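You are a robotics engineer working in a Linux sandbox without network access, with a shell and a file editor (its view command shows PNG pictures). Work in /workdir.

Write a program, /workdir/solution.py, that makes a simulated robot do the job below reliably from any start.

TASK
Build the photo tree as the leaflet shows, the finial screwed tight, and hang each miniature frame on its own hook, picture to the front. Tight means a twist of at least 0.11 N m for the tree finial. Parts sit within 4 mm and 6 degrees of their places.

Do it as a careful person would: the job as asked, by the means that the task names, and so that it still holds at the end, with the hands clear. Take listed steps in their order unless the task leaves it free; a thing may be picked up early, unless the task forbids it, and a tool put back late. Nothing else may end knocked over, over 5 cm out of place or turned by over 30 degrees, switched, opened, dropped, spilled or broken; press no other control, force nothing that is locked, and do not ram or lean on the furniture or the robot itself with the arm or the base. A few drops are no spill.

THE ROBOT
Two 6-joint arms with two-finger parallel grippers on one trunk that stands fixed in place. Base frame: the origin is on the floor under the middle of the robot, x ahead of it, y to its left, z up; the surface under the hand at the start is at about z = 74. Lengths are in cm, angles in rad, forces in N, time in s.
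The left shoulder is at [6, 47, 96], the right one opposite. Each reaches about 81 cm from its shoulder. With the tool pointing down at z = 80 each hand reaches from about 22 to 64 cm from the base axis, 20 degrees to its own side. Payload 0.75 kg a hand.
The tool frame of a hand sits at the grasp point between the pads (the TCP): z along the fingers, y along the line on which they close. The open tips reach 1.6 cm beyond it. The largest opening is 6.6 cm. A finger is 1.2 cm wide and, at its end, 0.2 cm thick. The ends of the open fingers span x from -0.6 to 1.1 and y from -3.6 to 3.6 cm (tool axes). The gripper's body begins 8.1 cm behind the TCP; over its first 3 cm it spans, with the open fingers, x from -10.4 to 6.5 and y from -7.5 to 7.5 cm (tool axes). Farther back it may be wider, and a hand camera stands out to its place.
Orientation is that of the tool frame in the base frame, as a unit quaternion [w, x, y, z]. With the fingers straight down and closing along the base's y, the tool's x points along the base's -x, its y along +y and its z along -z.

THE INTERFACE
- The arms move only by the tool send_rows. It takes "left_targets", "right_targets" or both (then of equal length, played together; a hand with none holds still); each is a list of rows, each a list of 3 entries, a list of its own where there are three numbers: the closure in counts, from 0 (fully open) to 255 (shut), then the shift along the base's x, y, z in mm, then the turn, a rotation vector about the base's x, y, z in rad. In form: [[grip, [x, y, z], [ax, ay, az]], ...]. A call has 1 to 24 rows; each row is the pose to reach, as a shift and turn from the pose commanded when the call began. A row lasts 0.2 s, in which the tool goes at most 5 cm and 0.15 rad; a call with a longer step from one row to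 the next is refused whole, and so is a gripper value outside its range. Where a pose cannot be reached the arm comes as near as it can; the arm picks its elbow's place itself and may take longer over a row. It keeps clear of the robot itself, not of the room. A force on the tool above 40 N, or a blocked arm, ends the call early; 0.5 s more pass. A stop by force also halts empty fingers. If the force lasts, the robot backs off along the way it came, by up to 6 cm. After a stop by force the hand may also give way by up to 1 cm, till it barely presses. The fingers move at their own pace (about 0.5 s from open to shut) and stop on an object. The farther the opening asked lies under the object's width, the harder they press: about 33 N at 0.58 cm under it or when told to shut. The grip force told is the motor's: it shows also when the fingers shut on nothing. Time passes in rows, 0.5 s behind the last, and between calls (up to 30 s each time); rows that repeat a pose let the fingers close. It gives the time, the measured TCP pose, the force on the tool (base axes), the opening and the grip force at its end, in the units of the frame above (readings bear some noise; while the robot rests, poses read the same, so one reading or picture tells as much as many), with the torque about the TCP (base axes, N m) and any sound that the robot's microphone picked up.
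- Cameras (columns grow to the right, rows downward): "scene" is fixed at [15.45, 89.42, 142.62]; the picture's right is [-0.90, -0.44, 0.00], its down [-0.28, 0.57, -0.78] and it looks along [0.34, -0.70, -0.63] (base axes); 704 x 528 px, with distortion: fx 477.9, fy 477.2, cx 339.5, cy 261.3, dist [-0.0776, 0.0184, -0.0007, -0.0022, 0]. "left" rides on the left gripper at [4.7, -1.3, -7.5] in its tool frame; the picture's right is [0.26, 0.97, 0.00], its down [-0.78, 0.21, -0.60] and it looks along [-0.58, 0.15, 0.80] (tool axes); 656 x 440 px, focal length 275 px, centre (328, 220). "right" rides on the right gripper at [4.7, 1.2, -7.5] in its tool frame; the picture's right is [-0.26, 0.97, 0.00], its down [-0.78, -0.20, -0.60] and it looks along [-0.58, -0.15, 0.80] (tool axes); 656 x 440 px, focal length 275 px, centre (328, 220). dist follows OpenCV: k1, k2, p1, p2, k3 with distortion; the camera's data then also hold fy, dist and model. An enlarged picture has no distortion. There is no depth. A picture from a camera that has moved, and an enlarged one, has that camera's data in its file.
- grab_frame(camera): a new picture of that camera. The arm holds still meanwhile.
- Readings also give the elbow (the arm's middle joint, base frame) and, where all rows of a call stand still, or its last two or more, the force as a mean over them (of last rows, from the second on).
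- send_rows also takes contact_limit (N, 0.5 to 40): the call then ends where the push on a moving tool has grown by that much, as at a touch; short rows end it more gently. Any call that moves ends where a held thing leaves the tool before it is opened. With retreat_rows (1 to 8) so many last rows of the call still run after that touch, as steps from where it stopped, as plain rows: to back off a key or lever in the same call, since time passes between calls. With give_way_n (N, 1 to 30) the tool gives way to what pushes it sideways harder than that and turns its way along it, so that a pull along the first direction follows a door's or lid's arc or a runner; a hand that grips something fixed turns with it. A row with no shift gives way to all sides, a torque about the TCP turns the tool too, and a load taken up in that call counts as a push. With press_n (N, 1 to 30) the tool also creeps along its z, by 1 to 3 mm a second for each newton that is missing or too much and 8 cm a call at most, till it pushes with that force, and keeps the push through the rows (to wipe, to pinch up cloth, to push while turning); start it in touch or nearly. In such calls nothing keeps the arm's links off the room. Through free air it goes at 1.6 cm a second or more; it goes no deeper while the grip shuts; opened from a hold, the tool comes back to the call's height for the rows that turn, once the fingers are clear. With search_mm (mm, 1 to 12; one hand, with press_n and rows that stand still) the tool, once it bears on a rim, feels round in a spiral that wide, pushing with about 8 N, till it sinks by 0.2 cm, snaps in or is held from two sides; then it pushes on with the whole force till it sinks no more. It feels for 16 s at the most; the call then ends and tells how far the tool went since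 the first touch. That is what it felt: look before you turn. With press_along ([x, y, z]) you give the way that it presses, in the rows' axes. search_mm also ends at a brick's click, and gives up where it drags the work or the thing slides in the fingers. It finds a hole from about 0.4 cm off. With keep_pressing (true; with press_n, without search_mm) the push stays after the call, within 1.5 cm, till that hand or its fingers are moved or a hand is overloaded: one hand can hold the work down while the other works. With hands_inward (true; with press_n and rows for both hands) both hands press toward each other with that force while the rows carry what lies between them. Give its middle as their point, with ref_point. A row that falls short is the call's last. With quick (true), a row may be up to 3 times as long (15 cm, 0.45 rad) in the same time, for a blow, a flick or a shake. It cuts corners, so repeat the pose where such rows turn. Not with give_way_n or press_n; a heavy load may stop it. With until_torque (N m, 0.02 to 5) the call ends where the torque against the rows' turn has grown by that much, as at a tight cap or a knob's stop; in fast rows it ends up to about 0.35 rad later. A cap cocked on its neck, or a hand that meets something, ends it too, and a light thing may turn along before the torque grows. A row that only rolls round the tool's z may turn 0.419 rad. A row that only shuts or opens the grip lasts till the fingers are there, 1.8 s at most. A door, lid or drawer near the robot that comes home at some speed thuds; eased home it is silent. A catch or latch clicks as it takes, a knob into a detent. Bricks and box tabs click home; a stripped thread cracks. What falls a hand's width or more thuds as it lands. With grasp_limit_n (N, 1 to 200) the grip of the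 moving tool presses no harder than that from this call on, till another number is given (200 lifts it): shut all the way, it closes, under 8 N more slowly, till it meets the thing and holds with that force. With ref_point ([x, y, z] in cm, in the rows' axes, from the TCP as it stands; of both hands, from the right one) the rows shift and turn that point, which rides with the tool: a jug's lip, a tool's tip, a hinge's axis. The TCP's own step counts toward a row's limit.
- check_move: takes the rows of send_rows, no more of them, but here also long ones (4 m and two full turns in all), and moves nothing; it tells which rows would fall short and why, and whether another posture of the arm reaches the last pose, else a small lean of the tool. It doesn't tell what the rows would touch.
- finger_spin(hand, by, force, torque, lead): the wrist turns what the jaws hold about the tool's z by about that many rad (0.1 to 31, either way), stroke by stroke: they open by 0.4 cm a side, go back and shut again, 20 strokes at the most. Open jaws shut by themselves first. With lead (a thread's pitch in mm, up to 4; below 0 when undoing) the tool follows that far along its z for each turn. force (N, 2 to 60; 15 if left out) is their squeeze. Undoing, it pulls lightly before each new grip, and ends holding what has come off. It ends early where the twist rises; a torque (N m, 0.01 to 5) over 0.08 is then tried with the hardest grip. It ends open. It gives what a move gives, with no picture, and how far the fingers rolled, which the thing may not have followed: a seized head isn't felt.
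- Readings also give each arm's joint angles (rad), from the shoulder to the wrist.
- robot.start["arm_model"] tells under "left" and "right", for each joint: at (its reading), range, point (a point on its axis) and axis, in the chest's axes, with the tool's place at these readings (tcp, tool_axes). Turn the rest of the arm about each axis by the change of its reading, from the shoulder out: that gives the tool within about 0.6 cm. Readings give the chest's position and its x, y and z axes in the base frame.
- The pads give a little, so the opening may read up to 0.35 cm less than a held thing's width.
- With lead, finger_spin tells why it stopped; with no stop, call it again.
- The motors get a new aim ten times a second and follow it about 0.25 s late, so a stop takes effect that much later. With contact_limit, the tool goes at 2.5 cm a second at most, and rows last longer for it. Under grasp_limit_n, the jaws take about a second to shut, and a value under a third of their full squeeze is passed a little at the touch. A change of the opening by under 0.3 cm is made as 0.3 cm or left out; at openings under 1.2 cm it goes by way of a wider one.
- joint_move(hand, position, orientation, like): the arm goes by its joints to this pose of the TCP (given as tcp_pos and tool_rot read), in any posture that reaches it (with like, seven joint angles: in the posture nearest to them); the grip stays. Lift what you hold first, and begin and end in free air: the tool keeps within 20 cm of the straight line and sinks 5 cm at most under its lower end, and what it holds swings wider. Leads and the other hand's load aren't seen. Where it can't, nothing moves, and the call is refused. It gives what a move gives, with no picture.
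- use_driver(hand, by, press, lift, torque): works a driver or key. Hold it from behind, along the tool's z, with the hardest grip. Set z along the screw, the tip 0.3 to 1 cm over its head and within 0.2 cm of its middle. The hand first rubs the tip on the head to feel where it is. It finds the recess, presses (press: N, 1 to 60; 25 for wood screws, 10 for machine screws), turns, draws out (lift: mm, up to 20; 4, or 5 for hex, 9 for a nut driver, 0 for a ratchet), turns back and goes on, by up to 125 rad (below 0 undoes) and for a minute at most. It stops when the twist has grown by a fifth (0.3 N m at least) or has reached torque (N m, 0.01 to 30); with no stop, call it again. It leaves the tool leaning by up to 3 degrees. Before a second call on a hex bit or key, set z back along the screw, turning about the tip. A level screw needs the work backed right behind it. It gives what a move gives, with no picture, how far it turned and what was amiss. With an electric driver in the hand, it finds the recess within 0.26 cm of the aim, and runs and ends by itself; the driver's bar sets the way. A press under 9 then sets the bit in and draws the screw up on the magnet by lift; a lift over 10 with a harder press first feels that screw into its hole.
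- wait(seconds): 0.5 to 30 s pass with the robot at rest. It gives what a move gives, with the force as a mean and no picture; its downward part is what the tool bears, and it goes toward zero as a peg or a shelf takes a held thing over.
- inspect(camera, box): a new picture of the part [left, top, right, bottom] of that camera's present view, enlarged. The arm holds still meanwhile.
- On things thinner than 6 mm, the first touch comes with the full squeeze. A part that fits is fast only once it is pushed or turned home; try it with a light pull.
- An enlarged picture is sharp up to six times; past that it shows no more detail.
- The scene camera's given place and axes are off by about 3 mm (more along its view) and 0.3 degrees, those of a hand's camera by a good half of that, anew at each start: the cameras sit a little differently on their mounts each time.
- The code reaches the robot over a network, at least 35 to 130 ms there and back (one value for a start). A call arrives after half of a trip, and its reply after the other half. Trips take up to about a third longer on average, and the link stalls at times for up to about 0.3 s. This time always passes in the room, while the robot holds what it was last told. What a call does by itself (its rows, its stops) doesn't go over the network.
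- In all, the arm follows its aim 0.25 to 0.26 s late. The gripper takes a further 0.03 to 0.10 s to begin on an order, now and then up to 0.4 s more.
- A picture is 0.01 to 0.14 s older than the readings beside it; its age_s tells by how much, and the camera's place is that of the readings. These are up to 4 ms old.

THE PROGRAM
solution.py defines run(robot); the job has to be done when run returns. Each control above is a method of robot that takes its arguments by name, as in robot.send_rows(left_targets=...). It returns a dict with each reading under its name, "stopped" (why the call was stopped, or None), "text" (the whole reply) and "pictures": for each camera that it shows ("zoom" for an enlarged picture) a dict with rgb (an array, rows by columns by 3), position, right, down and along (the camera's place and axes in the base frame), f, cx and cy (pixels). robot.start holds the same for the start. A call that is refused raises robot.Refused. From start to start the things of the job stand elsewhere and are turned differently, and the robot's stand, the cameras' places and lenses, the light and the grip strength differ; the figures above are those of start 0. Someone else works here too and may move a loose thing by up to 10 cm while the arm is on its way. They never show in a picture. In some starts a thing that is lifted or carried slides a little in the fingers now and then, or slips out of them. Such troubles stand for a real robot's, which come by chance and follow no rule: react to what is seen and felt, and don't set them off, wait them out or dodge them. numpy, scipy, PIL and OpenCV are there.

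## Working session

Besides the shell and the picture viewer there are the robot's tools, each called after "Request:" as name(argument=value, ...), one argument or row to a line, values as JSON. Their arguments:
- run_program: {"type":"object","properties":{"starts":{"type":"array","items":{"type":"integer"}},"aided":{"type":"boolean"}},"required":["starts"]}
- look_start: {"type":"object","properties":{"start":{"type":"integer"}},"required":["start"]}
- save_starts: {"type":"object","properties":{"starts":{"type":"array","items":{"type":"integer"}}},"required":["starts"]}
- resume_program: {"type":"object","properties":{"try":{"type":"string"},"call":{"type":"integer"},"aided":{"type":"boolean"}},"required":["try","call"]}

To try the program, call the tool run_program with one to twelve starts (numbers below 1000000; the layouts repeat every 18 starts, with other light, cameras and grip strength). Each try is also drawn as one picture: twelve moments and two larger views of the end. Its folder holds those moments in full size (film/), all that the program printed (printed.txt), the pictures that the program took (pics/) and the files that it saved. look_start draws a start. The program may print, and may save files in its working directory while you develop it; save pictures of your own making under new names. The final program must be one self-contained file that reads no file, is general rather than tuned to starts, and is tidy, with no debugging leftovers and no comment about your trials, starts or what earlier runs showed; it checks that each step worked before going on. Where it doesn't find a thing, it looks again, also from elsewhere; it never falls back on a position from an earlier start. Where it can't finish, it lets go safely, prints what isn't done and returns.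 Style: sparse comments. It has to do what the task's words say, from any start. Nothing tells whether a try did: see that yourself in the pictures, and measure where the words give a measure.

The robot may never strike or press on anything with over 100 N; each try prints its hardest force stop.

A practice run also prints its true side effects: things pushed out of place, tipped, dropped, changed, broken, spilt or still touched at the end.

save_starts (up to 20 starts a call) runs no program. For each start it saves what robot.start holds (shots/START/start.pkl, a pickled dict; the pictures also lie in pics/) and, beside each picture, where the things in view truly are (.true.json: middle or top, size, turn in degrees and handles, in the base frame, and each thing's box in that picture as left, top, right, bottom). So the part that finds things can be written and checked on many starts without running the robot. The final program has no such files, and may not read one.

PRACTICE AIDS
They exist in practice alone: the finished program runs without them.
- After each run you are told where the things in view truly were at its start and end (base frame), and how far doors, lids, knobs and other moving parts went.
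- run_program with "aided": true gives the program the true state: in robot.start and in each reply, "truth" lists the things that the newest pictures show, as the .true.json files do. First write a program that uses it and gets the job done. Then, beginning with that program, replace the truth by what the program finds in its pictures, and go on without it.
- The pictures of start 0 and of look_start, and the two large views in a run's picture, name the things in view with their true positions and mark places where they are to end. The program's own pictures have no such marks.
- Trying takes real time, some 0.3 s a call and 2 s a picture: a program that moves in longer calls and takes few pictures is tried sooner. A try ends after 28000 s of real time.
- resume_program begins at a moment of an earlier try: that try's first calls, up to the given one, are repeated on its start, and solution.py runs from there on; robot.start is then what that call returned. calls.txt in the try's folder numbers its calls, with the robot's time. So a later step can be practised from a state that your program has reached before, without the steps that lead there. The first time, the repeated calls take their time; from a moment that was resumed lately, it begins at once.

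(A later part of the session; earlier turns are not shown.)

```bash
cd /workdir && cat src/f_arm.py src/g_site.py
```

```text
# ---------------------------------------------------------------- the arms

UPPER, ELBOW_OFFSET, FORE, WRIST = 30.0, 5.955, 30.0, 19.97
LOW = np.array([-1.6, -1.7, 0.36, -2.95, -1.72, -2.95])
HIGH = np.array([2.2, 1.15, 2.95, 2.95, 2.12, 2.95])
LEVER = np.array([45.0, 50.0, 35.0, 12.0, 20.0, 8.0])
DOWN = np.diag([-1.0, 1, -1, 1])
COUNTS = ((0, 0.99, 1.9, 3.51, 4.99, OPEN), (255, 215, 180, 120, 60, 0))


def about_y(a):
    c, s = np.cos(a), np.sin(a)
    return np.array([[c, 0, s], [0, 1, 0], [-s, 0, c]])


def about_z(a):
    c, s = np.cos(a), np.sin(a)
    return np.array([[c, -s, 0], [s, c, 0], [0, 0, 1]])


def facing(yaw, pitch):
    """Fingers down, then leaned by `pitch` degrees toward the heading `yaw`."""
    return turn(Z, yaw) @ turn(Y, -pitch) @ DOWN


class Linkage:
    """The nominal kinematics of one arm."""

    def __init__(self, side):
        self.side, self.shoulder = side, np.array([6.0, 47.0 * side, 96.0])

    def chain(self, q):
        """The tool's pose, and a point and the direction of each joint's axis."""
        R1 = about_z(-self.side * q[0])
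        R3 = R1 @ about_y(q[1] + q[2])
        R4 = R3 @ about_z(-self.side * q[3])
        R6 = R4 @ about_y(q[4]) @ about_z(-self.side * q[5])
        elbow = self.shoulder + R1 @ about_y(q[1]) @ (ELBOW_OFFSET, 0, UPPER)
        wrist = elbow + FORE * R3[:, 2]
        points = np.array([self.shoulder, self.shoulder, elbow, wrist, wrist, wrist])
        axes = np.array([-self.side * Z, R1[:, 1], R1[:, 1], -self.side * R3[:, 2], R4[:, 1], -self.side * R6[:, 2]])
        return pose(wrist + WRIST * R6[:, 2], R6), points, axes

    def angles(self, T):
        """For each tool pose the two postures with the elbow up, the wrist bent either way; NaN out of reach."""
        x, y, h = np.moveaxis(T[..., :3, 3] - WRIST * T[..., :3, 2] - self.shoulder, -1, 0)
        r, upper = np.hypot(x, y), np.hypot(UPPER, ELBOW_OFFSET)
        cos = (r * r + h * h - upper ** 2 - FORE ** 2) / (2 * upper * FORE)
        bend = np.arccos(np.where(abs(cos) < 1, cos, np.nan))
        heading, lead = np.arctan2(y, x), np.arctan2(ELBOW_OFFSET, UPPER)
        lift = np.arctan2(r, h) - np.arctan2(FORE * np.sin(bend), upper + FORE * cos)
        c, s, cp, sp = np.cos(heading), np.sin(heading), np.cos(lift + bend), np.sin(lift + bend)
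        forearm = np.stack([np.stack(v, -1) for v in ((c * cp, s * cp, -sp), (-s, c, 0 * c), (c * sp, s * sp, cp))], -2)
        M = forearm @ T[..., :3, :3]
        roll, spin = np.arctan2(M[..., 1, 2], M[..., 0, 2]), np.arctan2(M[..., 2, 1], -M[..., 2, 0])
        q = np.stack([-self.side * heading, lift - lead, bend + lead, -self.side * roll,
                      np.arccos(np.clip(M[..., 2, 2], -1, 1)), -self.side * spin], -1)
        return np.stack([q, q * (1, 1, 1, 1, -1, 1) - np.copysign((0, 0, 0, np.pi, 0, np.pi), q)], -2)

    def strain(self, T):
        """A cost for working in these postures. It grows toward the joints' limits and toward a straight wrist."""
        q = self.angles(T)
        room = np.minimum(q - LOW, HIGH - q)
        room[..., 4] = np.minimum(room[..., 4], abs(q[..., 4]) - 0.14)
        cost = (np.maximum(1 - room / (0.3, 0.3, 0.5, 0.3, 0.3, 0.3), 0) ** 2).sum(-1) * 2
        return np.where((room > 0).all(-1), cost + 0.1 * abs(q[..., 3]) + 0.1 * abs(q[..., 5]), np.inf)

    def load(self, q):
        """Gravity's torque on each joint, in N m."""
        T, points, axes = self.chain(q)
        centres = np.array([(points[1] + points[2]) / 2, (points[2] + points[3]) / 2, points[3] + 8 * T[:3, 2]])
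        weights = np.array([[8, 8, 9], [8, 8, 9], [0, 8, 9], [0, 0, 9], [0, 0, 9], [0, 0, 0]]) / 100
        arm = weights @ centres - weights.sum(1)[:, None] * points
        return arm[:, 0] * axes[:, 1] - arm[:, 1] * axes[:, 0]

    def balls(self, q):
        """Centres and radii of spheres round the links, the last three round the hand."""
        T, points, _ = self.chain(q)
        t = np.linspace(0, 1, 7)[:, None]
        centres = np.vstack([points[1] + t * (points[2] - points[1]), points[2] + t[1:] * (points[3] - points[2]),
                             apply(T, [(0, 0, -16), (-1.5, 0, -10), (0, 0, -3)])])
        return centres, np.array([7, 5, 4, 4, 4, 5, 6, 6, 5, 4.5, 4.5, 5, 4.5, 5.5, 9.5, 6])


class Arm(Linkage):
    """An arm whose joints stick, sag and read a little wrong. `T` is where its tool truly is."""

    WOBBLE = np.array([2.0, 2.5, 2.5, 4.0, 4.0, 4.0]) / 1000
    NOISE = np.array([0.5, 0.5, 0.6, 0.8, 0.8, 0.8]) / 1000

    def __init__(self, robot, belief, name):
        super().__init__(1 if name == "left" else -1)
        self.robot, self.belief, self.name = robot, belief, name
        # Joint offsets, joint flex under gravity, the shoulder's place, and what changes from move to move.
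        sigma = np.r_[np.full(6, 0.03), 0, 0.002, 0.004, 0.01, 0.01, 0, np.full(3, 0.25), self.WOBBLE]
        self.error, self.at = np.zeros(len(sigma)), belief.add(self, sigma)
        self.slack, self.count, self.held, self.dropped = np.zeros(6), 0, None, False
        self.read(robot.start)
        self.command, self.astray = self.aim(), True
        self.mount = inv(self.T) @ camera_pose(robot.start["pictures"][name])
        self.camera = Thing(belief, name, None, self, self.mount, spread(0.15, 0.15, 0.25, 0.25))
        self.fingers = Thing(belief, "fingers", None, self, np.eye(4), spread(0.02, 0.02, 0.1, 0.1))

    def read(self, reply):
        self.q = np.delete(reply[self.name + "_joint angles"], 2)
        self.opening, self.reply = reply[self.name + "_grip_width"], reply
        turned = Rotation.from_quat(np.roll(reply[self.name + "_tool_rot"], -1)).as_matrix()
        self.refine(pose(reply[self.name + "_tcp_pos"], turned), 0.5)

    def refine(self, tool, turn_weight):
        """Joint angles are rounded; the tool's pose tells them more finely."""
        T, points, axes = self.chain(self.q)
        weight = np.r_[np.full(3, 0.1), np.full(3, turn_weight)]
        J = np.vstack([np.cross(axes, T[:3, 3] - points).T, axes.T]) * weight[:, None]
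        self.q = self.q + np.linalg.solve(J.T @ J + np.eye(6), J.T @ (gap(tool, T) * weight))
        self.frames = None

    def true_angles(self, q):
        return q + self.error[:6] + self.error[6:12] * self.load(q) + self.error[15:]

    def true_chain(self, q):
        T, points, axes = self.chain(self.true_angles(q))
        return pose(self.error[12:15]) @ T, points + self.error[12:15], axes

    @property
    def T(self):
        self.frames = self.frames or self.true_chain(self.q)
        return self.frames[0]

    @property
    def bend(self):
        return int(self.true_angles(self.q)[4] < 0)

    def outline(self, eye, q=None):
        """The models that may hide things from this camera, each with its pose and a margin."""
        T, points, _ = self.true_chain(self.q if q is None else q)
        shapes = [(finger_model(round(self.opening, 1)), T, 0.15)]
        if eye is not self.camera:
            shapes.append((palm_model(self.side), T, 0.0))
            shapes += [(LINK, pointing(a, b - a), 0.0) for a, b in ((points[1], points[2]), (points[2], points[3]))]
        return shapes

    def jacobian(self):
        _, points, axes = self.frames or self.true_chain(self.q)
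        screws = np.vstack([np.cross(points, axes).T, axes.T])
        J = np.zeros((6, len(self.belief.cov)))
        J[:, self.at] = np.hstack([screws, screws * self.load(self.q), np.eye(6, 3), screws])
        return J

    def nudge(self, d):
        self.error, self.frames = self.error + d, None

    def posture(self, T, bend=None):
        """The joint readings at which the tool truly has this pose, the wrist bent as now unless told."""
        angles = self.angles(pose(-self.error[12:15]) @ T)[self.bend if bend is None else bend]
        if not ((angles > LOW - 0.1) & (angles < HIGH + 0.1)).all():
            raise Trouble(f"the {self.name} arm cannot reach there")
        q = angles
        for _ in range(2):
            q = q + angles - self.true_angles(q)
        return q

    def play(self, q):
        """Per joint: how far it hangs below its aim, and half the width of the band in which it sticks."""
        load = self.load(q)
        return (np.array([0, 2.9, 0, 0, 0, 0]) * load / 1000,
                (np.array([2.2, 8, 5.5, 1.7, 2.2, 2]) + np.array([0, 1.45, 0, 0, 0, 0]) * abs(load)) / 1000)

    def aim(self):
        return self.q - self.play(self.q)[0] + self.slack

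    def moved(self, reply, aim, command):
        before = self.q
        self.read(reply)
        self.shaken(norm((self.q - before) * LEVER))
        sag = self.play(self.q)[0]
        self.command, self.slack = command, aim + sag - self.q
        self.dropped |= "left the tool" in (reply["stopped"] or "")
        if reply["stopped"] or "out of reach" in reply["text"] or abs(self.slack).max() > 0.4:
            note("ASTRAY", self.slack, self.q, reply["stopped"] or reply["text"][-300:])  #D
            self.command, self.slack, self.astray = self.q, sag, True
            raise Stopped(reply["stopped"] or f"the {self.name} arm fell short")

    def send(self, aims, **how):
        """One call through these joint aims."""
        bias, origin = self.command - self.aim(), self.chain(self.command)[0]
        steps = [gap(self.chain(a + bias)[0], origin) for a in aims]
        rows = [[int(self.count), (10 * d[:3]).tolist(), d[3:].tolist()] for d in steps]
        self.moved(self.robot.send_rows(**{self.name + "_targets": rows}, **how), aims[-1], aims[-1] + bias)

    def swing(self, q):
        """A move by the joints. It leaves the commanded pose known."""
        aim = q - self.play(q)[0]
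        T = self.chain(aim)[0]
        turned = np.roll(Rotation.from_matrix(T[:3, :3]).as_quat(), 1)
        reply = self.robot.joint_move(hand=self.name, position=T[:3, 3].tolist(), orientation=turned.tolist(),
                                      like=np.insert(aim, 2, 0).tolist())
        self.astray = False
        self.moved(reply, aim, aim)

    def drive(self, path, pace=3.0, touching=False, **how):
        """Follow these postures, leading each joint by its play."""
        aims, q, slack, way, leg = [], self.q, self.slack, np.zeros(6), np.zeros(6)
        for goal in path:
            sag, band = self.play(goal)
            step = np.where(abs(goal - q) * LEVER > 0.012, goal - q, 0)
            now = np.sign(step)
            leg = np.where(now * way < 0, 0, leg) + abs(step)
            way = np.where(now != 0, now, way)
            slack = np.where(now != 0, now * np.maximum(0.85 * band, now * slack), slack)
            if not aims:
                aims.append(q - self.play(q)[0] + slack)
            q = q + step
            aims.append(q - sag + slack)
        aims += [aims[-1]] * 3
        while aims:
            rows, last = [], self.aim()
            while aims and len(rows) < 24:
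                n, over = 1, np.inf
                while over > 1:
                    step = (aims[0] - last) / n
                    d = gap(self.chain(last + step)[0], self.chain(last)[0])
                    over = max(norm(d[:3]) / pace, norm(d[3:]) / min(0.05 * pace, 0.12), abs(step).max() / 0.15)
                    n = int(n * over) + 1 if over > 1 else n
                last = last + step
                rows.append(last)
                aims = aims[n == 1:]
            self.send(rows, **how)
        if not touching:
            pulled = (way != 0) & (way * (q - self.q) < leg - 0.0007)
            self.slack = np.where(pulled, way * self.play(self.q)[1], self.slack)

    def line(self, T, pace=1.5, **how):
        """Move the tool straight to this pose."""
        start, d = self.T, gap(T, self.T)
        n = int(max(norm(d[:3]) / pace, norm(d[3:]) / 0.1)) + 1
        path = np.array([self.posture(nudged(start, d * i / n)) for i in range(1, n + 1)])
        if abs(np.diff(np.vstack([self.q, path]), axis=0)).max() > 0.7:
            raise Trouble(f"the {self.name} wrist would have to flip")
        self.drive(path, max(pace, 1.0) * 1.3, **how)

    def settle(self, T, within=0.1, point=PINCH, tries=6, give=(1, 1, 1), **how):
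        """Bring the tool to this pose. `point` is the place on it that matters; `give` widens `within` per axis."""
        weight = 1 / np.r_[within * np.array(give), np.full(3, 0.008 + 0.05 * within)]
        for k in range(tries):
            miss = gap(T @ pose(point), self.T @ pose(point)) * weight
            if norm(miss) < 1 + 0.12 * k:
                return True
            # Turning the shoulder or the elbow back is coarse, so the other joints make up small errors.
            _, points, axes = self.frames
            J = np.vstack([np.cross(axes, apply(self.T, point) - points).T, axes.T]) * weight[:, None]
            way = np.sign(self.slack) * (0, 1, 1, 0, 0, 0)
            fine = lsq_linear(J, miss, (np.where(way > 0, 0, -1), np.where(way < 0, 0, 1)), "bvls")
            if norm(fine.fun) < 0.7 and norm(fine.x * LEVER) < 0.8:
                self.drive([self.q + fine.x], **how)
            else:
                self.line(T, **how)
        return False

    def roll(self, angle, advance=0.0):
        """Turn the last joint, a positive angle screwing in, while the tool advances along its axis."""
        n = int(abs(angle) / 0.14) + 1
        d = self.posture(self.T @ shift(z=advance)) - self.q - self.side * angle * np.eye(6)[5]
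        aims = [self.aim() + d * min(i / n, 1) for i in range(1, n + 2)]
        for i in range(0, len(aims), 24):
            self.send(aims[i:i + 24])

    def twist(self):
        """The torque, in N m, with which the hand screws in."""
        return -self.T[:3, 2] @ self.reply[self.name + "_ft_torque"]

    def slack_off(self):
        """Stop pushing: no joint is left aiming beyond its play."""
        band = self.play(self.q)[1]
        self.send([self.aim() - self.slack + np.clip(self.slack, -0.5 * band, 0.5 * band)])

    def jaws(self, opening, **how):
        self.count, self.dropped = round(np.interp(opening, *COUNTS)), False
        self.send([self.aim()] * 2, **how)

    def parked(self):
        """The posture in which the arm waits. With a part in hand it stays where it is."""
        return self.q if self.held else self.rest

    def holds(self):
        return bool(self.held) and self.opening > self.grasp.width - 0.45 - 0.2 * self.grasp.width and not self.dropped

    def shaken(self, travel):
        keep = np.exp(-travel / 15)
        wobble = slice(self.at.stop - 6, self.at.stop)
        self.error[15:] *= keep
        self.belief.fade(wobble, keep, np.hypot(self.WOBBLE * np.sqrt(1 - keep ** 2), self.NOISE * min(travel * 5, 1)))
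        self.frames = None


def camera_pose(shot):
    return pose(shot["position"], Rotation.from_matrix(np.array([shot["right"], shot["down"], shot["along"]]).T).as_matrix())


# ---------------------------------------------------------------- the workplace

RESTS = np.array([(heading, -1.3, 2.75, 0, 1.1, 0) for heading in (0.7, 1.4, 0, -0.7)])
WORK_AREA = np.vstack([grid(range(28, 70, 4), range(-50, 56, 4), [77]), grid((36, 40), range(-10, 25, 4), range(76, 104, 3))])


class Room:
    """What one arm has to keep clear of, as things stand now."""

    def __init__(self, site, arm, without=()):
        self.arm, self.table = arm, inv(site.table.T)
        things = [t for t in site.things if t not in without and t is not arm.held]
        self.clouds = [apply(t.T, t.model.cloud) for t in things]
        self.centres = np.array([apply(t.T, t.model.centre) for t in things]).reshape(-1, 3)
        self.radii = np.array([t.model.radius for t in things])
        self.coarse = np.vstack([c[::7] for c in self.clouds] + [np.zeros(3)])
        self.slabs = [(TABLE_TOP, shift(z=-10 * bool(site.lost)) @ self.table), (LEAFLET, self.table), (PLATFORM, np.eye(4))]
        other = site.other(arm)
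        self.other = other.balls(other.true_angles(other.q))

    def to_things(self, model, T, limit):
        near = np.flatnonzero(norm(self.centres - apply(T, model.centre)) < self.radii + model.radius + limit)
        return model.clearance(apply(inv(T), np.vstack([self.clouds[i] for i in near])), limit) if len(near) else limit

    def clearance(self, model, T, limit):
        to_slabs = min(slab.clearance(apply(back @ T, model.cloud), limit) for slab, back in self.slabs)
        return min(self.to_things(model, T, limit), to_slabs)

    def body(self, angles, limit):
        """Clearance of the palm and the links in this posture."""
        centres, radii = self.arm.balls(angles)
        to_other = (cdist(centres, self.other[0]) - radii[:, None] - self.other[1]).min() - 2
        centres, radii = centres[5:-3], radii[5:-3]
        to_things = (cdist(centres, self.coarse).min(1) - radii).min()
        to_slabs = min((slab.depth(apply(back, centres)) - radii).min() for slab, back in self.slabs)
        palm = self.clearance(palm_model(self.arm.side), self.arm.chain(angles)[0], limit)
        return min(palm, to_other, to_things, to_slabs)

    def freedom(self, angles, opening, limit=2.0):
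        """Clearance of the whole arm with what it holds."""
        T, held = self.arm.chain(angles)[0], self.arm.held
        least = min(self.body(angles, limit), self.clearance(finger_model(round(opening, 1)), T, limit))
        if held:
            inset = apply(self.table @ T @ held.local, held.model.centre)[1]
            least = min(least, self.clearance(held.model, T @ held.local, limit), max(inset / 2, 0.3))
        return least

    def route(self, start, goal, opening):
        """Postures that lead freely from one posture to another, found by growing a tree from each end."""
        ends = np.array([start, goal])
        tight = np.array([self.freedom(q, opening) for q in ends])

        def free(a, b):
            """The share of the straight way from a to b that is free."""
            n = int(norm((b - a) * LEVER) / 1.2) + 1
            for i in range(1, n + 1):
                q = a + (b - a) * i / n
                needed = min(1.5, (tight - 0.2 - 0.15 * abs(tight) + 0.12 * norm((ends - q) * LEVER)).min())
                if self.freedom(q, opening) < needed:
                    return (i - 1) / n
            return 1

        def advance(a, b):
            """Postures from a toward b, as far as the way is free. The wrist passes straight with the other joints still."""
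            stops, path = [b], [a]
            if a[4] * b[4] < 0:
                straight = a + (b - a) * a[4] / (a[4] - b[4])
                stops = [straight + np.eye(6)[4] * np.copysign(0.22, q[4]) for q in (a, b)] + stops
            for stop in stops:
                share = free(path[-1], stop)
                if share < 1:
                    return path[1:] + [path[-1] + (stop - path[-1]) * share * (stop[4] * path[-1][4] > 0)]
                path.append(stop)
            return path[1:]

        def grow(tree, target):
            branch = tree[norm((np.array([path[-1] for path in tree]) - target) * LEVER).argmin()]
            tree.append(branch + advance(branch[-1], target))
            return tree[-1]

        trees = [[[start]], [[goal]]]
        for k in range(1500):
            near = grow(trees[k % 2], self.detour(ends, min(3 + k / 10, 14)) if k else goal)
            far = grow(trees[1 - k % 2], near[-1])
            if far[-1] is near[-1]:
                path, out = (near + far[-2::-1])[::1 - 2 * (k % 2)], [start]
                while len(path) > 1:
                    ways = ((i, advance(path[0], path[i])) for i in range(len(path) - 1, 1, -1))
                    i, way = next(((i, way) for i, way in ways if way[-1] is path[i]), (1, path[1:2]))
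                    out, path = out + way, path[i:]
                return out[1:]
        raise Trouble(f"no free way for the {self.arm.name} arm")

    def detour(self, ends, scatter):
        while True:
            q = ends[0] + (ends[1] - ends[0]) * np.clip(RANDOM.uniform(-0.7, 1.7), 0, 1)
            T = self.arm.chain(q)[0]
            away = Z * RANDOM.uniform(-0.3, 2) - T[:3, 2] * RANDOM.uniform(0, 1)
            T = nudged(T, scatter * (np.r_[away, 0, 0, 0] + RANDOM.normal(size=6) * spread(0.6, 0.3, 1.5, 3)))
            options = self.arm.angles(T)[np.isfinite(self.arm.strain(T))]
            if len(options):
                return options[norm(options - q).argmin()]


class Site:
    """The robot, its cameras and the things whose places are known."""

    def __init__(self, robot):
        self.robot, self.belief, self.things, self.lost = robot, Belief(), [], []
        self.arms = self.left, self.right = [Arm(robot, self.belief, name) for name in ("left", "right")]
        shot = robot.start["pictures"]["scene"]
        self.scene = Thing(self.belief, "scene", None, None, camera_pose(shot), spread(0.35, 0.35, 0.3, 0.3))
        self.lenses = {name: Lens(robot.start["pictures"][name], eye)
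                       for name, eye in (("scene", self.scene), ("left", self.left.camera), ("right", self.right.camera))}
        self.table = Thing(self.belief, "table", None, None, pose((20, 0, TABLE)) @ turn(Z, -90), np.zeros(6))
        self.choose_rests(WORK_AREA)

    def other(self, arm):
        return self.right if arm is self.left else self.left

    def add(self, kind, name, model):
        """A thing whose place is not known yet."""
        thing = Thing(self.belief, name, model, None, np.eye(4), np.zeros(6))
        thing.kind, thing.berth = kind, None
        self.lost.append(thing)
        return thing

    def lose(self, thing):
        if thing in self.things:
            self.things.remove(thing)
            self.lost.append(thing)

    def place(self, thing, parent, local, sigma, berth=None):
        thing.put(parent, local, sigma)
        thing.berth = berth
        if thing in self.lost:
            self.lost.remove(thing)
            self.things.append(thing)

    def lens(self, eye):
        """The camera's plain view as it is now, without taking a picture."""
        lens = self.lenses[eye.name]
        lens.T, lens.blockers = eye.T, [shape for arm in self.arms for shape in arm.outline(eye)]
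        return lens

    def shoot(self, eye, points=None, margin=0.6):
        """A picture: the whole view, or one enlarged round these points. None if they are out of view."""
        lens = self.lens(eye)
        middle, size = lens.size / 2, lens.size
        if points is not None:
            u, z = lens.project(points)
            if not ((z > 2) & (u > 0).all(1) & (u < size).all(1)).any():
                return None
            low, high = np.clip(u[z > 2].min(0), 0, size), np.clip(u[z > 2].max(0), 0, size)
            size = size * np.clip(((high - low + 2 * margin * lens.f / z[z > 2].mean()) / size).max(), 1 / 6, 1)
            middle = np.clip((low + high) / 2, size / 2, lens.size - size / 2)
        if points is None and eye is not self.scene:
            shot = self.robot.grab_frame(camera=eye.name)["pictures"][eye.name]
        else:
            corners = np.r_[middle - size / 2, middle + size / 2].round().astype(int).tolist()
            shot = self.robot.inspect(camera=eye.name, box=corners)["pictures"]["zoom"]
        if eye.parent:
            eye.parent.refine(camera_pose(shot) @ inv(eye.parent.mount), 4)
        return Picture(shot, eye, lens.blockers)

    def look(self, eye, points=None, margin=0.6, without=()):
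        """Take a picture and fit all known things to it. Returns the sights of those in view."""
        picture = self.shoot(eye, points, margin)
        things = [t for t in self.things if t not in without]
        return fit(self.belief, picture, things, things) if picture else {}

    def go(self, arm, goal, opening=None):
        """Move the arm by a free way to these joint readings."""
        if arm.astray:
            arm.swing(arm.q)
        path = Room(self, arm).route(arm.true_angles(arm.q), arm.true_angles(goal), max(opening or 0, arm.opening))
        path = [q - (arm.true_angles(q) - q) for q in path[:-1]] + [goal]
        if opening:
            arm.count = round(np.interp(opening, *COUNTS))
        last = ([arm.q] + path)[-2]
        slow = min(2.0 / (norm((goal - last) * LEVER) + 1e-6), 0.5)
        arm.drive([q for q in path[:-1] for _ in range(2)] + [goal + (last - goal) * slow * k for k in (1, 0.3, 0)])

    def travel(self, arm, T, later=(), opening=None):
        """Move the tool to this pose, in a posture that suits the later poses too."""
        cost = np.minimum(arm.strain(np.array([T, *later])), 20).max(0) + 0.15 * norm(arm.angles(T) - arm.q)
        self.go(arm, arm.posture(T, cost.argmin()), opening)

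    def gaze(self, target, distance, arms=None, heading=None):
        """Bring a hand's camera to look down at the target between its fingers. Returns that camera, if any can."""
        options, arms = [], [arm for arm in arms or self.arms if not arm.held]
        for arm, (yaw, pitch) in itertools.product(arms, grid(range(-180, 180, 20), range(-25, 36, 10))):
            R, ray = facing(yaw, pitch), apply(arm.camera.local, distance * unit(np.array([0, -0.3, 1])))
            T = pose(target - R[:3, :3] @ ray, R)
            aside = 0 if heading is None else abs(wrap(yaw - heading)) / 30
            options.append((arm.strain(T)[0] + abs(pitch + 5) / 20 + aside, arm, T))
        for cost, arm, T in sorted(options, key=lambda option: option[0])[:40]:
            room = Room(self, arm)
            room.other = self.other(arm).balls(self.other(arm).parked())
            if cost < 20 and room.freedom(arm.angles(T)[0], OPEN) > 1.9:
                self.park(self.other(arm))
                self.go(arm, arm.posture(T, 0), OPEN)
                return arm.camera

    def choose_rests(self, points):
        """Let each arm rest, folded, where it hides the fewest of these points from the scene camera."""
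        lens = self.lens(self.scene)
        for arm in self.arms:
            scores = []
            for q in RESTS:
                lens.blockers = arm.outline(self.scene, q)
                scores.append(lens.shows(points).mean() - 0.01 * abs(q[0] - 0.7))
            arm.rest = RESTS[np.argmax(scores)]

    def park(self, arm):
        if abs(arm.q - arm.parked()).max() > 0.15:
            self.go(arm, arm.rest)
```

```bash
cd /workdir && cat src/h_plan.py src/i_find.py
```

```text
# ---------------------------------------------------------------- grasps and where parts may rest

BACK_OFF = 4.5


class Grasp:
    """A tool pose in a part's axes. A positive pitch puts the hand's camera on the lower side."""

    def __init__(self, point, closing, down, pitch, width, cost, spare=1.6, pinch=PINCH):
        self.T = pointing(point, down, closing) @ turn(Y, -pitch) @ pose(-pinch)
        self.width, self.cost, self.wide = width, cost, min(width + spare, OPEN)


class Berth:
    """A seat, in its owner's axes, with the shifts that lead a part from there into free air."""

    def __init__(self, kind, owner, seat, way, cost=0.0, depth=0.0):
        self.kind, self.owner, self.seat, self.shifts, self.cost, self.depth = kind, owner, seat, way, cost, depth
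        self.back = 2.6 if kind == "stud" else BACK_OFF

    @property
    def T(self):
        return self.owner.T @ self.seat

    @property
    def way(self):
        return [self.owner.T @ pose(d) @ self.seat for d in self.shifts]


def peg(owner, seat, depth, cost=0.0):
    return Berth("peg", owner, seat, [Z * (depth + 2.0)], cost, depth)


def stud(trunk):
    """The finial slides half way down its stud before the thread takes."""
    return Berth("stud", trunk, shift(z=TRUNK_TOP + HUB_TOP + 0.5), [Z * 2.0], depth=0.5)


def hook(branch, side, cost=0.0):
    x, z = KNOTS[branch.name][-1]
    return Berth("hook", branch, shift(side * x, -1.3, z - 7.415), [Z * 1.05, np.array([0, -3.4, 1.05])], cost)


def around(axis, start, step=15):
    return [rot(axis * a * DEG) @ start for a in range(0, 360, step)]


def trunk_grasps(part):
    height = 7.15 if part.model is THREADED_TRUNK else 7.7
    out = [Grasp(Z * height, c, -Z, p, 0.9, abs(p - 25) / 25) for c in around(Z, X, 90) for p in range(-45, 61, 10)]
    if tilt_of(part.T) > 30:
        across = unit(np.cross(part.T[2, :3], Z))
        out += [Grasp(Z * 5.0, c, -Z, p, 2.05, 1.5) for c in (across, -across) for p in range(-90, 91, 8)]
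    return out


def branch_grasps(part):
    out = [Grasp(Z * 0.78, c, -Z, p, 2.19, abs(p - 5) / 25) for c in (Y, -Y) for p in range(-40, 41, 10)]
    (x0, z0), (x1, z1), _ = KNOTS[part.name]
    for side, share in itertools.product((-1, 1), (0.3, 0.55)):
        along = unit(np.array([side * (x1 - x0), 0, z1 - z0]))
        point = np.array([side * x0, 0, z0]) + share * np.array([side * (x1 - x0), 0, z1 - z0])
        out += [Grasp(point, way * c, np.cross(c, along), p, 0.69, 3 + share + abs(p) / 60, 1.3)
                for c in around(along, Y) for way in (-1, 1) for p in (-40, -20, 0, 20, 40)]
    return out


def finial_grasps(part):
    start = unit(np.cross(part.T[2, :3], Z)) if tilt_of(part.T) > 20 else X
    return [Grasp(Z * 2.0, c, -Z, p, 2.56, min(abs(p) / 15, 2), pinch=Z * 0.7)
            for c in around(Z, start, 30) for p in range(-180, 180, 6)]


def edge_grasps(height, width, cost):
    return [Grasp(Z * height, -way * X, -Z, way * p, width, cost + min(abs(p - 40) / 40, 2) + (way < 0) * 0.5)
            for way in (1, -1) for p in range(-180, 180, 6)]


def frame_grasps(part):
    return edge_grasps(4.6, 5.2, 0) + edge_grasps(3.6, 5.2, 0.5)


def plate_grasps(part):
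    faces = [Grasp((x, 0, 2.15), c, -Z, p, 0.36, 1.5) for x in (-2, 0, 2) for c in (Y, -Y) for p in range(-45, 46, 15)]
    return edge_grasps(2.05, 6.0, 0) + faces


def foot_grasps(part):
    return [Grasp(Z * 2.85, c, -Z, p, 0.9, abs(p) / 30) for c in around(Z, X, 90) for p in range(-40, 61, 10)]


def grasps_of(part):
    """The grasps for a part as it lies, raised a little where the fingertips would reach under it."""
    kinds = {"trunk": trunk_grasps, "branch": branch_grasps, "finial": finial_grasps, "frame": frame_grasps,
             "plate": plate_grasps, "foot": foot_grasps}
    grasps, up = kinds[part.kind](part), part.T[2, :3]
    floor = (part.model.points @ up).min() + 0.14
    for grasp in grasps:
        lack = floor - (apply(grasp.T, finger_model(round(grasp.wide, 1)).points) @ up).min()
        if 0 < lack < 0.65:
            grasp.T, grasp.cost = pose(up * lack) @ grasp.T, grasp.cost + 4 * lack
    return grasps


class Planner:
    """Finds the grasps and resting places by which a part gets from where it is to one of its goals."""

    def __init__(self, site, part, holder=None):
        self.part, self.holder = part, holder
        self.rooms = {arm: Room(site, arm, [part]) for arm in site.arms}
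        for arm, room in self.rooms.items():
            other = site.other(arm)
            room.other = other.balls(other.parked())
        self.options = [(arm, grasp) for arm in site.arms for grasp in grasps_of(part)]
        if holder:
            self.options.append((holder, holder.grasp))
            holder.grasp.T = inv(part.local)

    def rough(self, berth):
        """The cost of each grasp at this berth, from reach and the table alone."""
        cost = np.empty(len(self.options))
        for arm in self.rooms:
            mine = np.array([a is arm for a, _ in self.options])
            G = np.array([g.T for a, g in self.options if a is arm])
            tool = berth.T @ G
            strain = np.max([arm.strain(T) for T in (tool, tool @ shift(z=-berth.back), berth.way[-1] @ G)], 0).min(-1)
            lowest = (tool[:, 2, :3] @ palm_model(arm.side).points.T).min(1) + tool[:, 2, 3]
            cost[mine] = np.where((lowest > TABLE + 0.3) & (tool[:, 2, 2] < 0.1), strain, np.inf)
        return cost + berth.cost + np.array([g.cost for _, g in self.options]) / 2

    def squeeze(self, berth, arm, grasp):
        """The added cost for tight room at this berth, infinite where the hand does not fit."""
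        room, tool = self.rooms[arm], berth.T @ grasp.T
        wide, shut = finger_model(round(grasp.wide, 1)), finger_model(round(grasp.width, 1))
        tips, body = 0.6, 1.5
        for model in (wide, palm_model(arm.side)):
            if model.clearance(apply(inv(grasp.T), self.part.model.cloud), 1) < 0.08:
                return np.inf
        poses = [(wide, tool @ shift(z=-back)) for back in (0, 1, 2, berth.back)]
        for a, b in zip([berth.T] + berth.way, berth.way):
            poses += [(shut, (a + (b - a) * t) @ grasp.T) for t in (0.5, 1)]
        tools = np.array([T for _, T in poses])
        if np.isinf(arm.strain(tools).max(0)).all():
            return np.inf
        for (model, T), angles in zip(poses, arm.angles(tools)):
            tips, body = min(tips, room.clearance(model, T, 0.6)), min(body, room.body(angles[0], 1.5))
            if tips < 0.08 or body < 0.25:
                return np.inf
        return 3 * (0.6 - tips) + 2 * (1.5 - body)

    def plan(self, start, goals, stops=(), hops=1):
        """The first arm and grasp, the berth to bring the part to, and the whole cost. None if there is no way."""
        berths = ([start] if start else []) + list(goals) + list(stops)
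        first, last = int(bool(start)), int(bool(start)) + len(goals)
        cost, checked = np.array([self.rough(b) for b in berths]), set()
        held = np.r_[np.full(len(self.options) - 1, np.inf), 0]
        for _ in range(1500):
            taken, left = [cost[0] if start else held], []
            for _ in range(hops):
                left.append(taken[-1] + cost)
                arrival = left[-1][last:].min(1, initial=np.inf)[:, None] + 4
                taken.append((arrival + cost[last:]).min(0, initial=np.inf))
            hop = int(np.argmin([total[first:last].min() for total in left]))
            b = first + left[hop][first:last].min(1).argmin()
            if not np.isfinite(left[hop][b].min()):
                return None
            edges, whole = [], left[hop][b].min()
            for k in range(hop, -1, -1):
                g, target = left[k][b].argmin(), b
                b = last + (left[k - 1][last:].min(1) + cost[last:, g]).argmin() if k else 0
                edges += [(target, g)] + ([(b, g)] if k or start else [])
            fresh = [edge for edge in edges if edge not in checked]
            if not fresh:
                return *self.options[g], berths[target], whole
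            for b, g in fresh:
                cost[b, g] += self.squeeze(berths[b], *self.options[g])
                checked.add((b, g))
        return None


# ---------------------------------------------------------------- finding things

RESTING = {"board": [np.eye(4)], "foot": [np.eye(4)],
           "trunk": [np.eye(4)] + [turn(X, 90) @ turn(Z, a) for a in (0, 30, 60)],
           "branch": [turn(X, a) for a in (0, 61, -113, 180)],
           "finial": [turn(X, a) for a in (0, 72, 90, 140, 180)],
           "frame": [turn(X, a) for a in (0, 90, -90)] + [turn(Y, a) for a in (90, -90)],
           "plate": [turn(X, a) for a in (0, -90)]}
TABLE_AREA = grid(range(24, 78, 2), range(-58, 66, 2), [TABLE + 2])


def patch(point, radius):
    return TABLE_AREA[norm(TABLE_AREA[:, :2] - point[:2]) < radius]


def outline_of(thing):
    return apply(thing.T, thing.model.points)


class Finder(Site):
    def __init__(self, robot):
        super().__init__(robot)
        self.branch_board = self.add("board", "branch board", BRANCH_BOARD)
        self.frame_board = self.add("board", "frame board", FRAME_BOARD)
        self.foot = self.add("foot", "foot", FOOT)
        kit = [("trunk", name, THREADED_TRUNK if name == "threaded trunk" else PLAIN_TRUNK) for name in TRUNK_SPOTS]
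        kit += [("frame", *item) for item in FRAMES.items()] + [("branch", *item) for item in BRANCHES.items()]
        self.parts = {name: self.add(kind, name, model) for kind, name, model in kit + [("plate", "plate", PLATE), ("finial", "finial", FINIAL)]}
        self.parts["foot"] = self.foot

    def search(self, eye, area, margin=2):
        """A picture of the area, ready to be searched. None if the camera sees too little of it."""
        if not eye or self.lens(eye).shows(area).sum() < min(0.3 * len(area), 20):
            return None
        picture = self.shoot(eye, area, margin)
        fit(self.belief, picture, self.things, self.things)
        return Search(picture, self.things, area) if picture.shows(area).any() else None

    def views(self, area):
        """Searches of the area: from the scene camera, then piece by piece from the hands."""
        for arm in self.arms:
            self.park(arm)
        yield self.search(self.scene, area)
        while len(area):
            target = area[(cdist(area, area) < 12).sum(1).argmax()]
            yield self.search(self.gaze(target, 30), patch(target, 18))
            area = area[norm(area - target) > 12]

    def candidates(self, thing, searches, rests, slop, count):
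        model, loose = thing.model, thing.kind not in ("board", "foot")
        rests = [shift(z=0.6 * loose - (model.points @ R[2, :3]).min()) @ R for R in rests]
        guesses = [search.guesses(model, rests, (0, 360) if loose else (-140, -40), count) for search in searches]
        return climb(searches, model, np.concatenate(guesses), slop, loose)

    def locate(self, thing, areas=(), berths=()):
        """Find a thing: at one of these berths, in one of these areas, or else anywhere on the table."""
        self.lose(thing)
        for area in [*areas, TABLE_AREA]:
            for board in [t for t in self.things if t.kind == thing.kind == "board"]:
                area = area[board.model.depth(apply(inv(board.T), area)) > 7]
            for search in filter(None, self.views(area)):
                slop = 0.5 + thing.model.radius / 20
                found = self.candidates(thing, [search], RESTING[thing.kind], slop, 60000)
                if berths:
                    found += climb([search], thing.model, np.array([berth.T for berth in berths]), 0.4, True)
                for T, score in sorted(found, key=lambda option: -option[1])[:3]:
                    note("candidate", thing.name, np.round(T[:3, 3], 1), f"{score:.2f}", search.picture.eye.name)  #D
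                    if score > 0.5 and self.pin_down(thing, T, berths):
                        return
        raise Trouble(f"the {thing.name} is nowhere to be seen")

    def pin_down(self, thing, T, berths):
        """Look closely where the thing seems to be, from two sides if possible, and settle on its pose."""
        model, centre, loose = thing.model, apply(T, thing.model.centre), thing.kind not in ("board", "foot")
        area = np.vstack([apply(T, model.cloud[::9]), patch(centre, min(model.radius, 5) + 1)])
        searches = [self.search(self.scene, area)]
        if thing.kind != "board" or not searches[0]:
            searches.append(self.search(self.gaze(centre, 20 + model.radius / 2), area))
        searches = list(filter(None, searches))
        if not searches:
            return False
        slop = 0.3 + model.radius / 30
        found = [self.candidates(thing, searches, [R], slop, 12000)[0] for R in RESTING[thing.kind]]
        found = [(*option, None) for option in found + climb(searches, model, np.array([T] * 20), slop, loose)]
        for berth in berths:
            if norm(apply(berth.T, model.centre) - centre) < 5 + model.radius:
                T, score = climb(searches, model, np.array([berth.T] * 10), 0.3, True)[0]
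                if norm(apply(T, model.points) - apply(berth.T, model.points)).mean() < 0.9:
                    found.append((berth.T, score + 0.03, berth))
        note("rests", [f"{tilt_of(T):.0f}:{score:.2f}{'b' * bool(b)}" for T, score, b in found], len(searches))  #D
        T, score, berth = max(found, key=lambda option: option[1])
        least = 0.45 if thing.kind == "foot" else 0.6 if berth or len(searches) > 1 else 0.68
        if score < least or (thing.kind == "board" and not self.stock(thing, T, searches)):
            return False
        if berth:
            self.place(thing, berth.owner, berth.seat, spread(0.2, 0.3, 2, 4), berth)
        else:
            self.place(thing, None, T, spread(0.3, 0.3, 4, 4) if loose else spread(0.5, 0.02, 0.05, 3))
        sights = [fit(self.belief, search.picture, self.things, self.things).get(thing) for search in searches]
        note("pinned", thing.name, np.round(apply(thing.T, model.centre), 1), f"{yaw_of(thing.T):.0f} {tilt_of(thing.T):.0f}", [s and round(float(s.match.mean()), 2) for s in sights])  #D
        if thing.kind != "board" and max(s.match.mean() if s else 0 for s in sights) < 0.5:
            self.lose(thing)
        return thing in self.things

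    def load_of(self, board):
        """The parts that come on this board, and the places that it has for them."""
        names, spots = (TRUNK_SPOTS, TRUNK_SPOTS.values()) if board is self.branch_board else ([*HOOKS, "plate"], [*HOLDERS, PLATE_SPOT])
        return [self.parts[name] for name in names], np.array([shift(*at, BOARD_TOP) for at in spots])

    def stock(self, board, T, searches):
        """Place the parts that are seen standing on the board at this pose. Tells whether there are enough of them."""
        parts, seats = self.load_of(board)
        if set(parts) & set(self.things):
            return True
        scores = np.max([[search.score(part.model, T @ seats, 0.3) for part in parts] for search in searches], 0)
        pairs = [(i, k) for i, k in zip(*linear_sum_assignment(-scores)) if scores[i, k] > 0.52]
        note("stock", np.round(scores[linear_sum_assignment(-scores)], 2), [(parts[i].name[:3], int(k)) for i, k in pairs])  #D
        for i, k in pairs if len(pairs) > len(seats) / 2 else ():
            self.place(parts[i], board, seats[k], spread(0.1, 0.02, 0.4, 1.5))
        return len(pairs) > len(seats) / 2

    def restock(self, board):
        """Tell the parts on a board apart again, from close by."""
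        parts, seats = self.load_of(board)
        area = np.vstack([apply(board.T @ seat, parts[0].model.cloud[::9]) for seat in seats])
        pictures = [self.shoot(eye, area, 2) for eye in (self.gaze(area.mean(0), 24), self.scene) if eye]
        for picture in filter(None, pictures):
            fit(self.belief, picture, self.things, self.things)
        for part in parts:
            self.lose(part)
        self.stock(board, board.T, [Search(picture, self.things, area) for picture in pictures if picture and picture.shows(area).any()])

    def calibrate(self, arm, target):
        """Learn the arm's errors from two views of known things, and its camera's from the fingers."""
        for heading, opening in ((-20 * arm.side, OPEN), (-70 * arm.side, 2.0)):
            if self.gaze(target, 21, [arm], heading):
                arm.jaws(opening)
                self.look(arm.camera)
                arm.fingers.model = finger_model(arm.opening)
                picture = self.shoot(arm.camera, apply(arm.T, grid([0.3], (-opening / 2 - 0.8, opening / 2 + 0.8), (1.6, -1.5))))
                picture.blockers = []
                fit(self.belief, picture, [arm.fingers], [arm.fingers])
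                seen = self.look(arm.camera)
                note("calibrated", {t.name[:6]: f"{s.match.mean():.2f}" for t, s in seen.items()}, np.round(arm.error[:6] * 1000))  #D

    def find_edge(self):
        """Measure where the table begins in front of the foot."""
        y, xs = self.foot.T[1, 3], np.arange(18, self.foot.T[0, 3] - 7, 0.25)
        area = grid(xs, y + np.arange(-12, 13), [TABLE])
        search = self.search(self.gaze(np.array([28, y, TABLE]), 30), area)
        if not search:
            raise Trouble("the table's edge cannot be seen")
        u = search.picture.project(area)[0]
        votes = ((pick(search.chance("table"), u) - 0.5) * pick(search.free, u)).reshape(len(xs), -1).sum(1)
        self.table.local[:2, 3] = xs[::-1][np.cumsum(votes[::-1]).argmax()], y
        note("edge", self.table.local[:2, 3], self.foot.T[:2, 3])  #D

    def homes(self, thing):
        """The berths in which a part may have come."""
        if thing.kind == "branch":
            seat = shift(*SEATS[thing.name], BOARD_TOP + 1.2)
            return [Berth("table", self.branch_board, seat @ turn(Z, a), [Z * 3.0]) for a in (90, -90)]
        board = self.branch_board if thing.kind == "trunk" else self.frame_board
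        parts, seats = self.load_of(board)
        return [Berth("table", board, seat, [Z * 3.0]) for seat in seats if thing in parts]

    def survey(self):
        for board in (self.branch_board, self.frame_board):
            self.locate(board)
        self.calibrate(self.right, self.frame_board.T[:3, 3])
        self.calibrate(self.left, self.branch_board.T[:3, 3])
        self.restock(self.branch_board)
        self.locate(self.foot, [patch((self.branch_board.T + self.frame_board.T)[:3, 3] / 2, 20)])
        self.find_edge()
        for thing in list(self.lost):
            board = self.frame_board if thing.kind in ("frame", "plate") else self.branch_board
            self.locate(thing, [patch(board.T[:3, 3], 30)], self.homes(thing))
```

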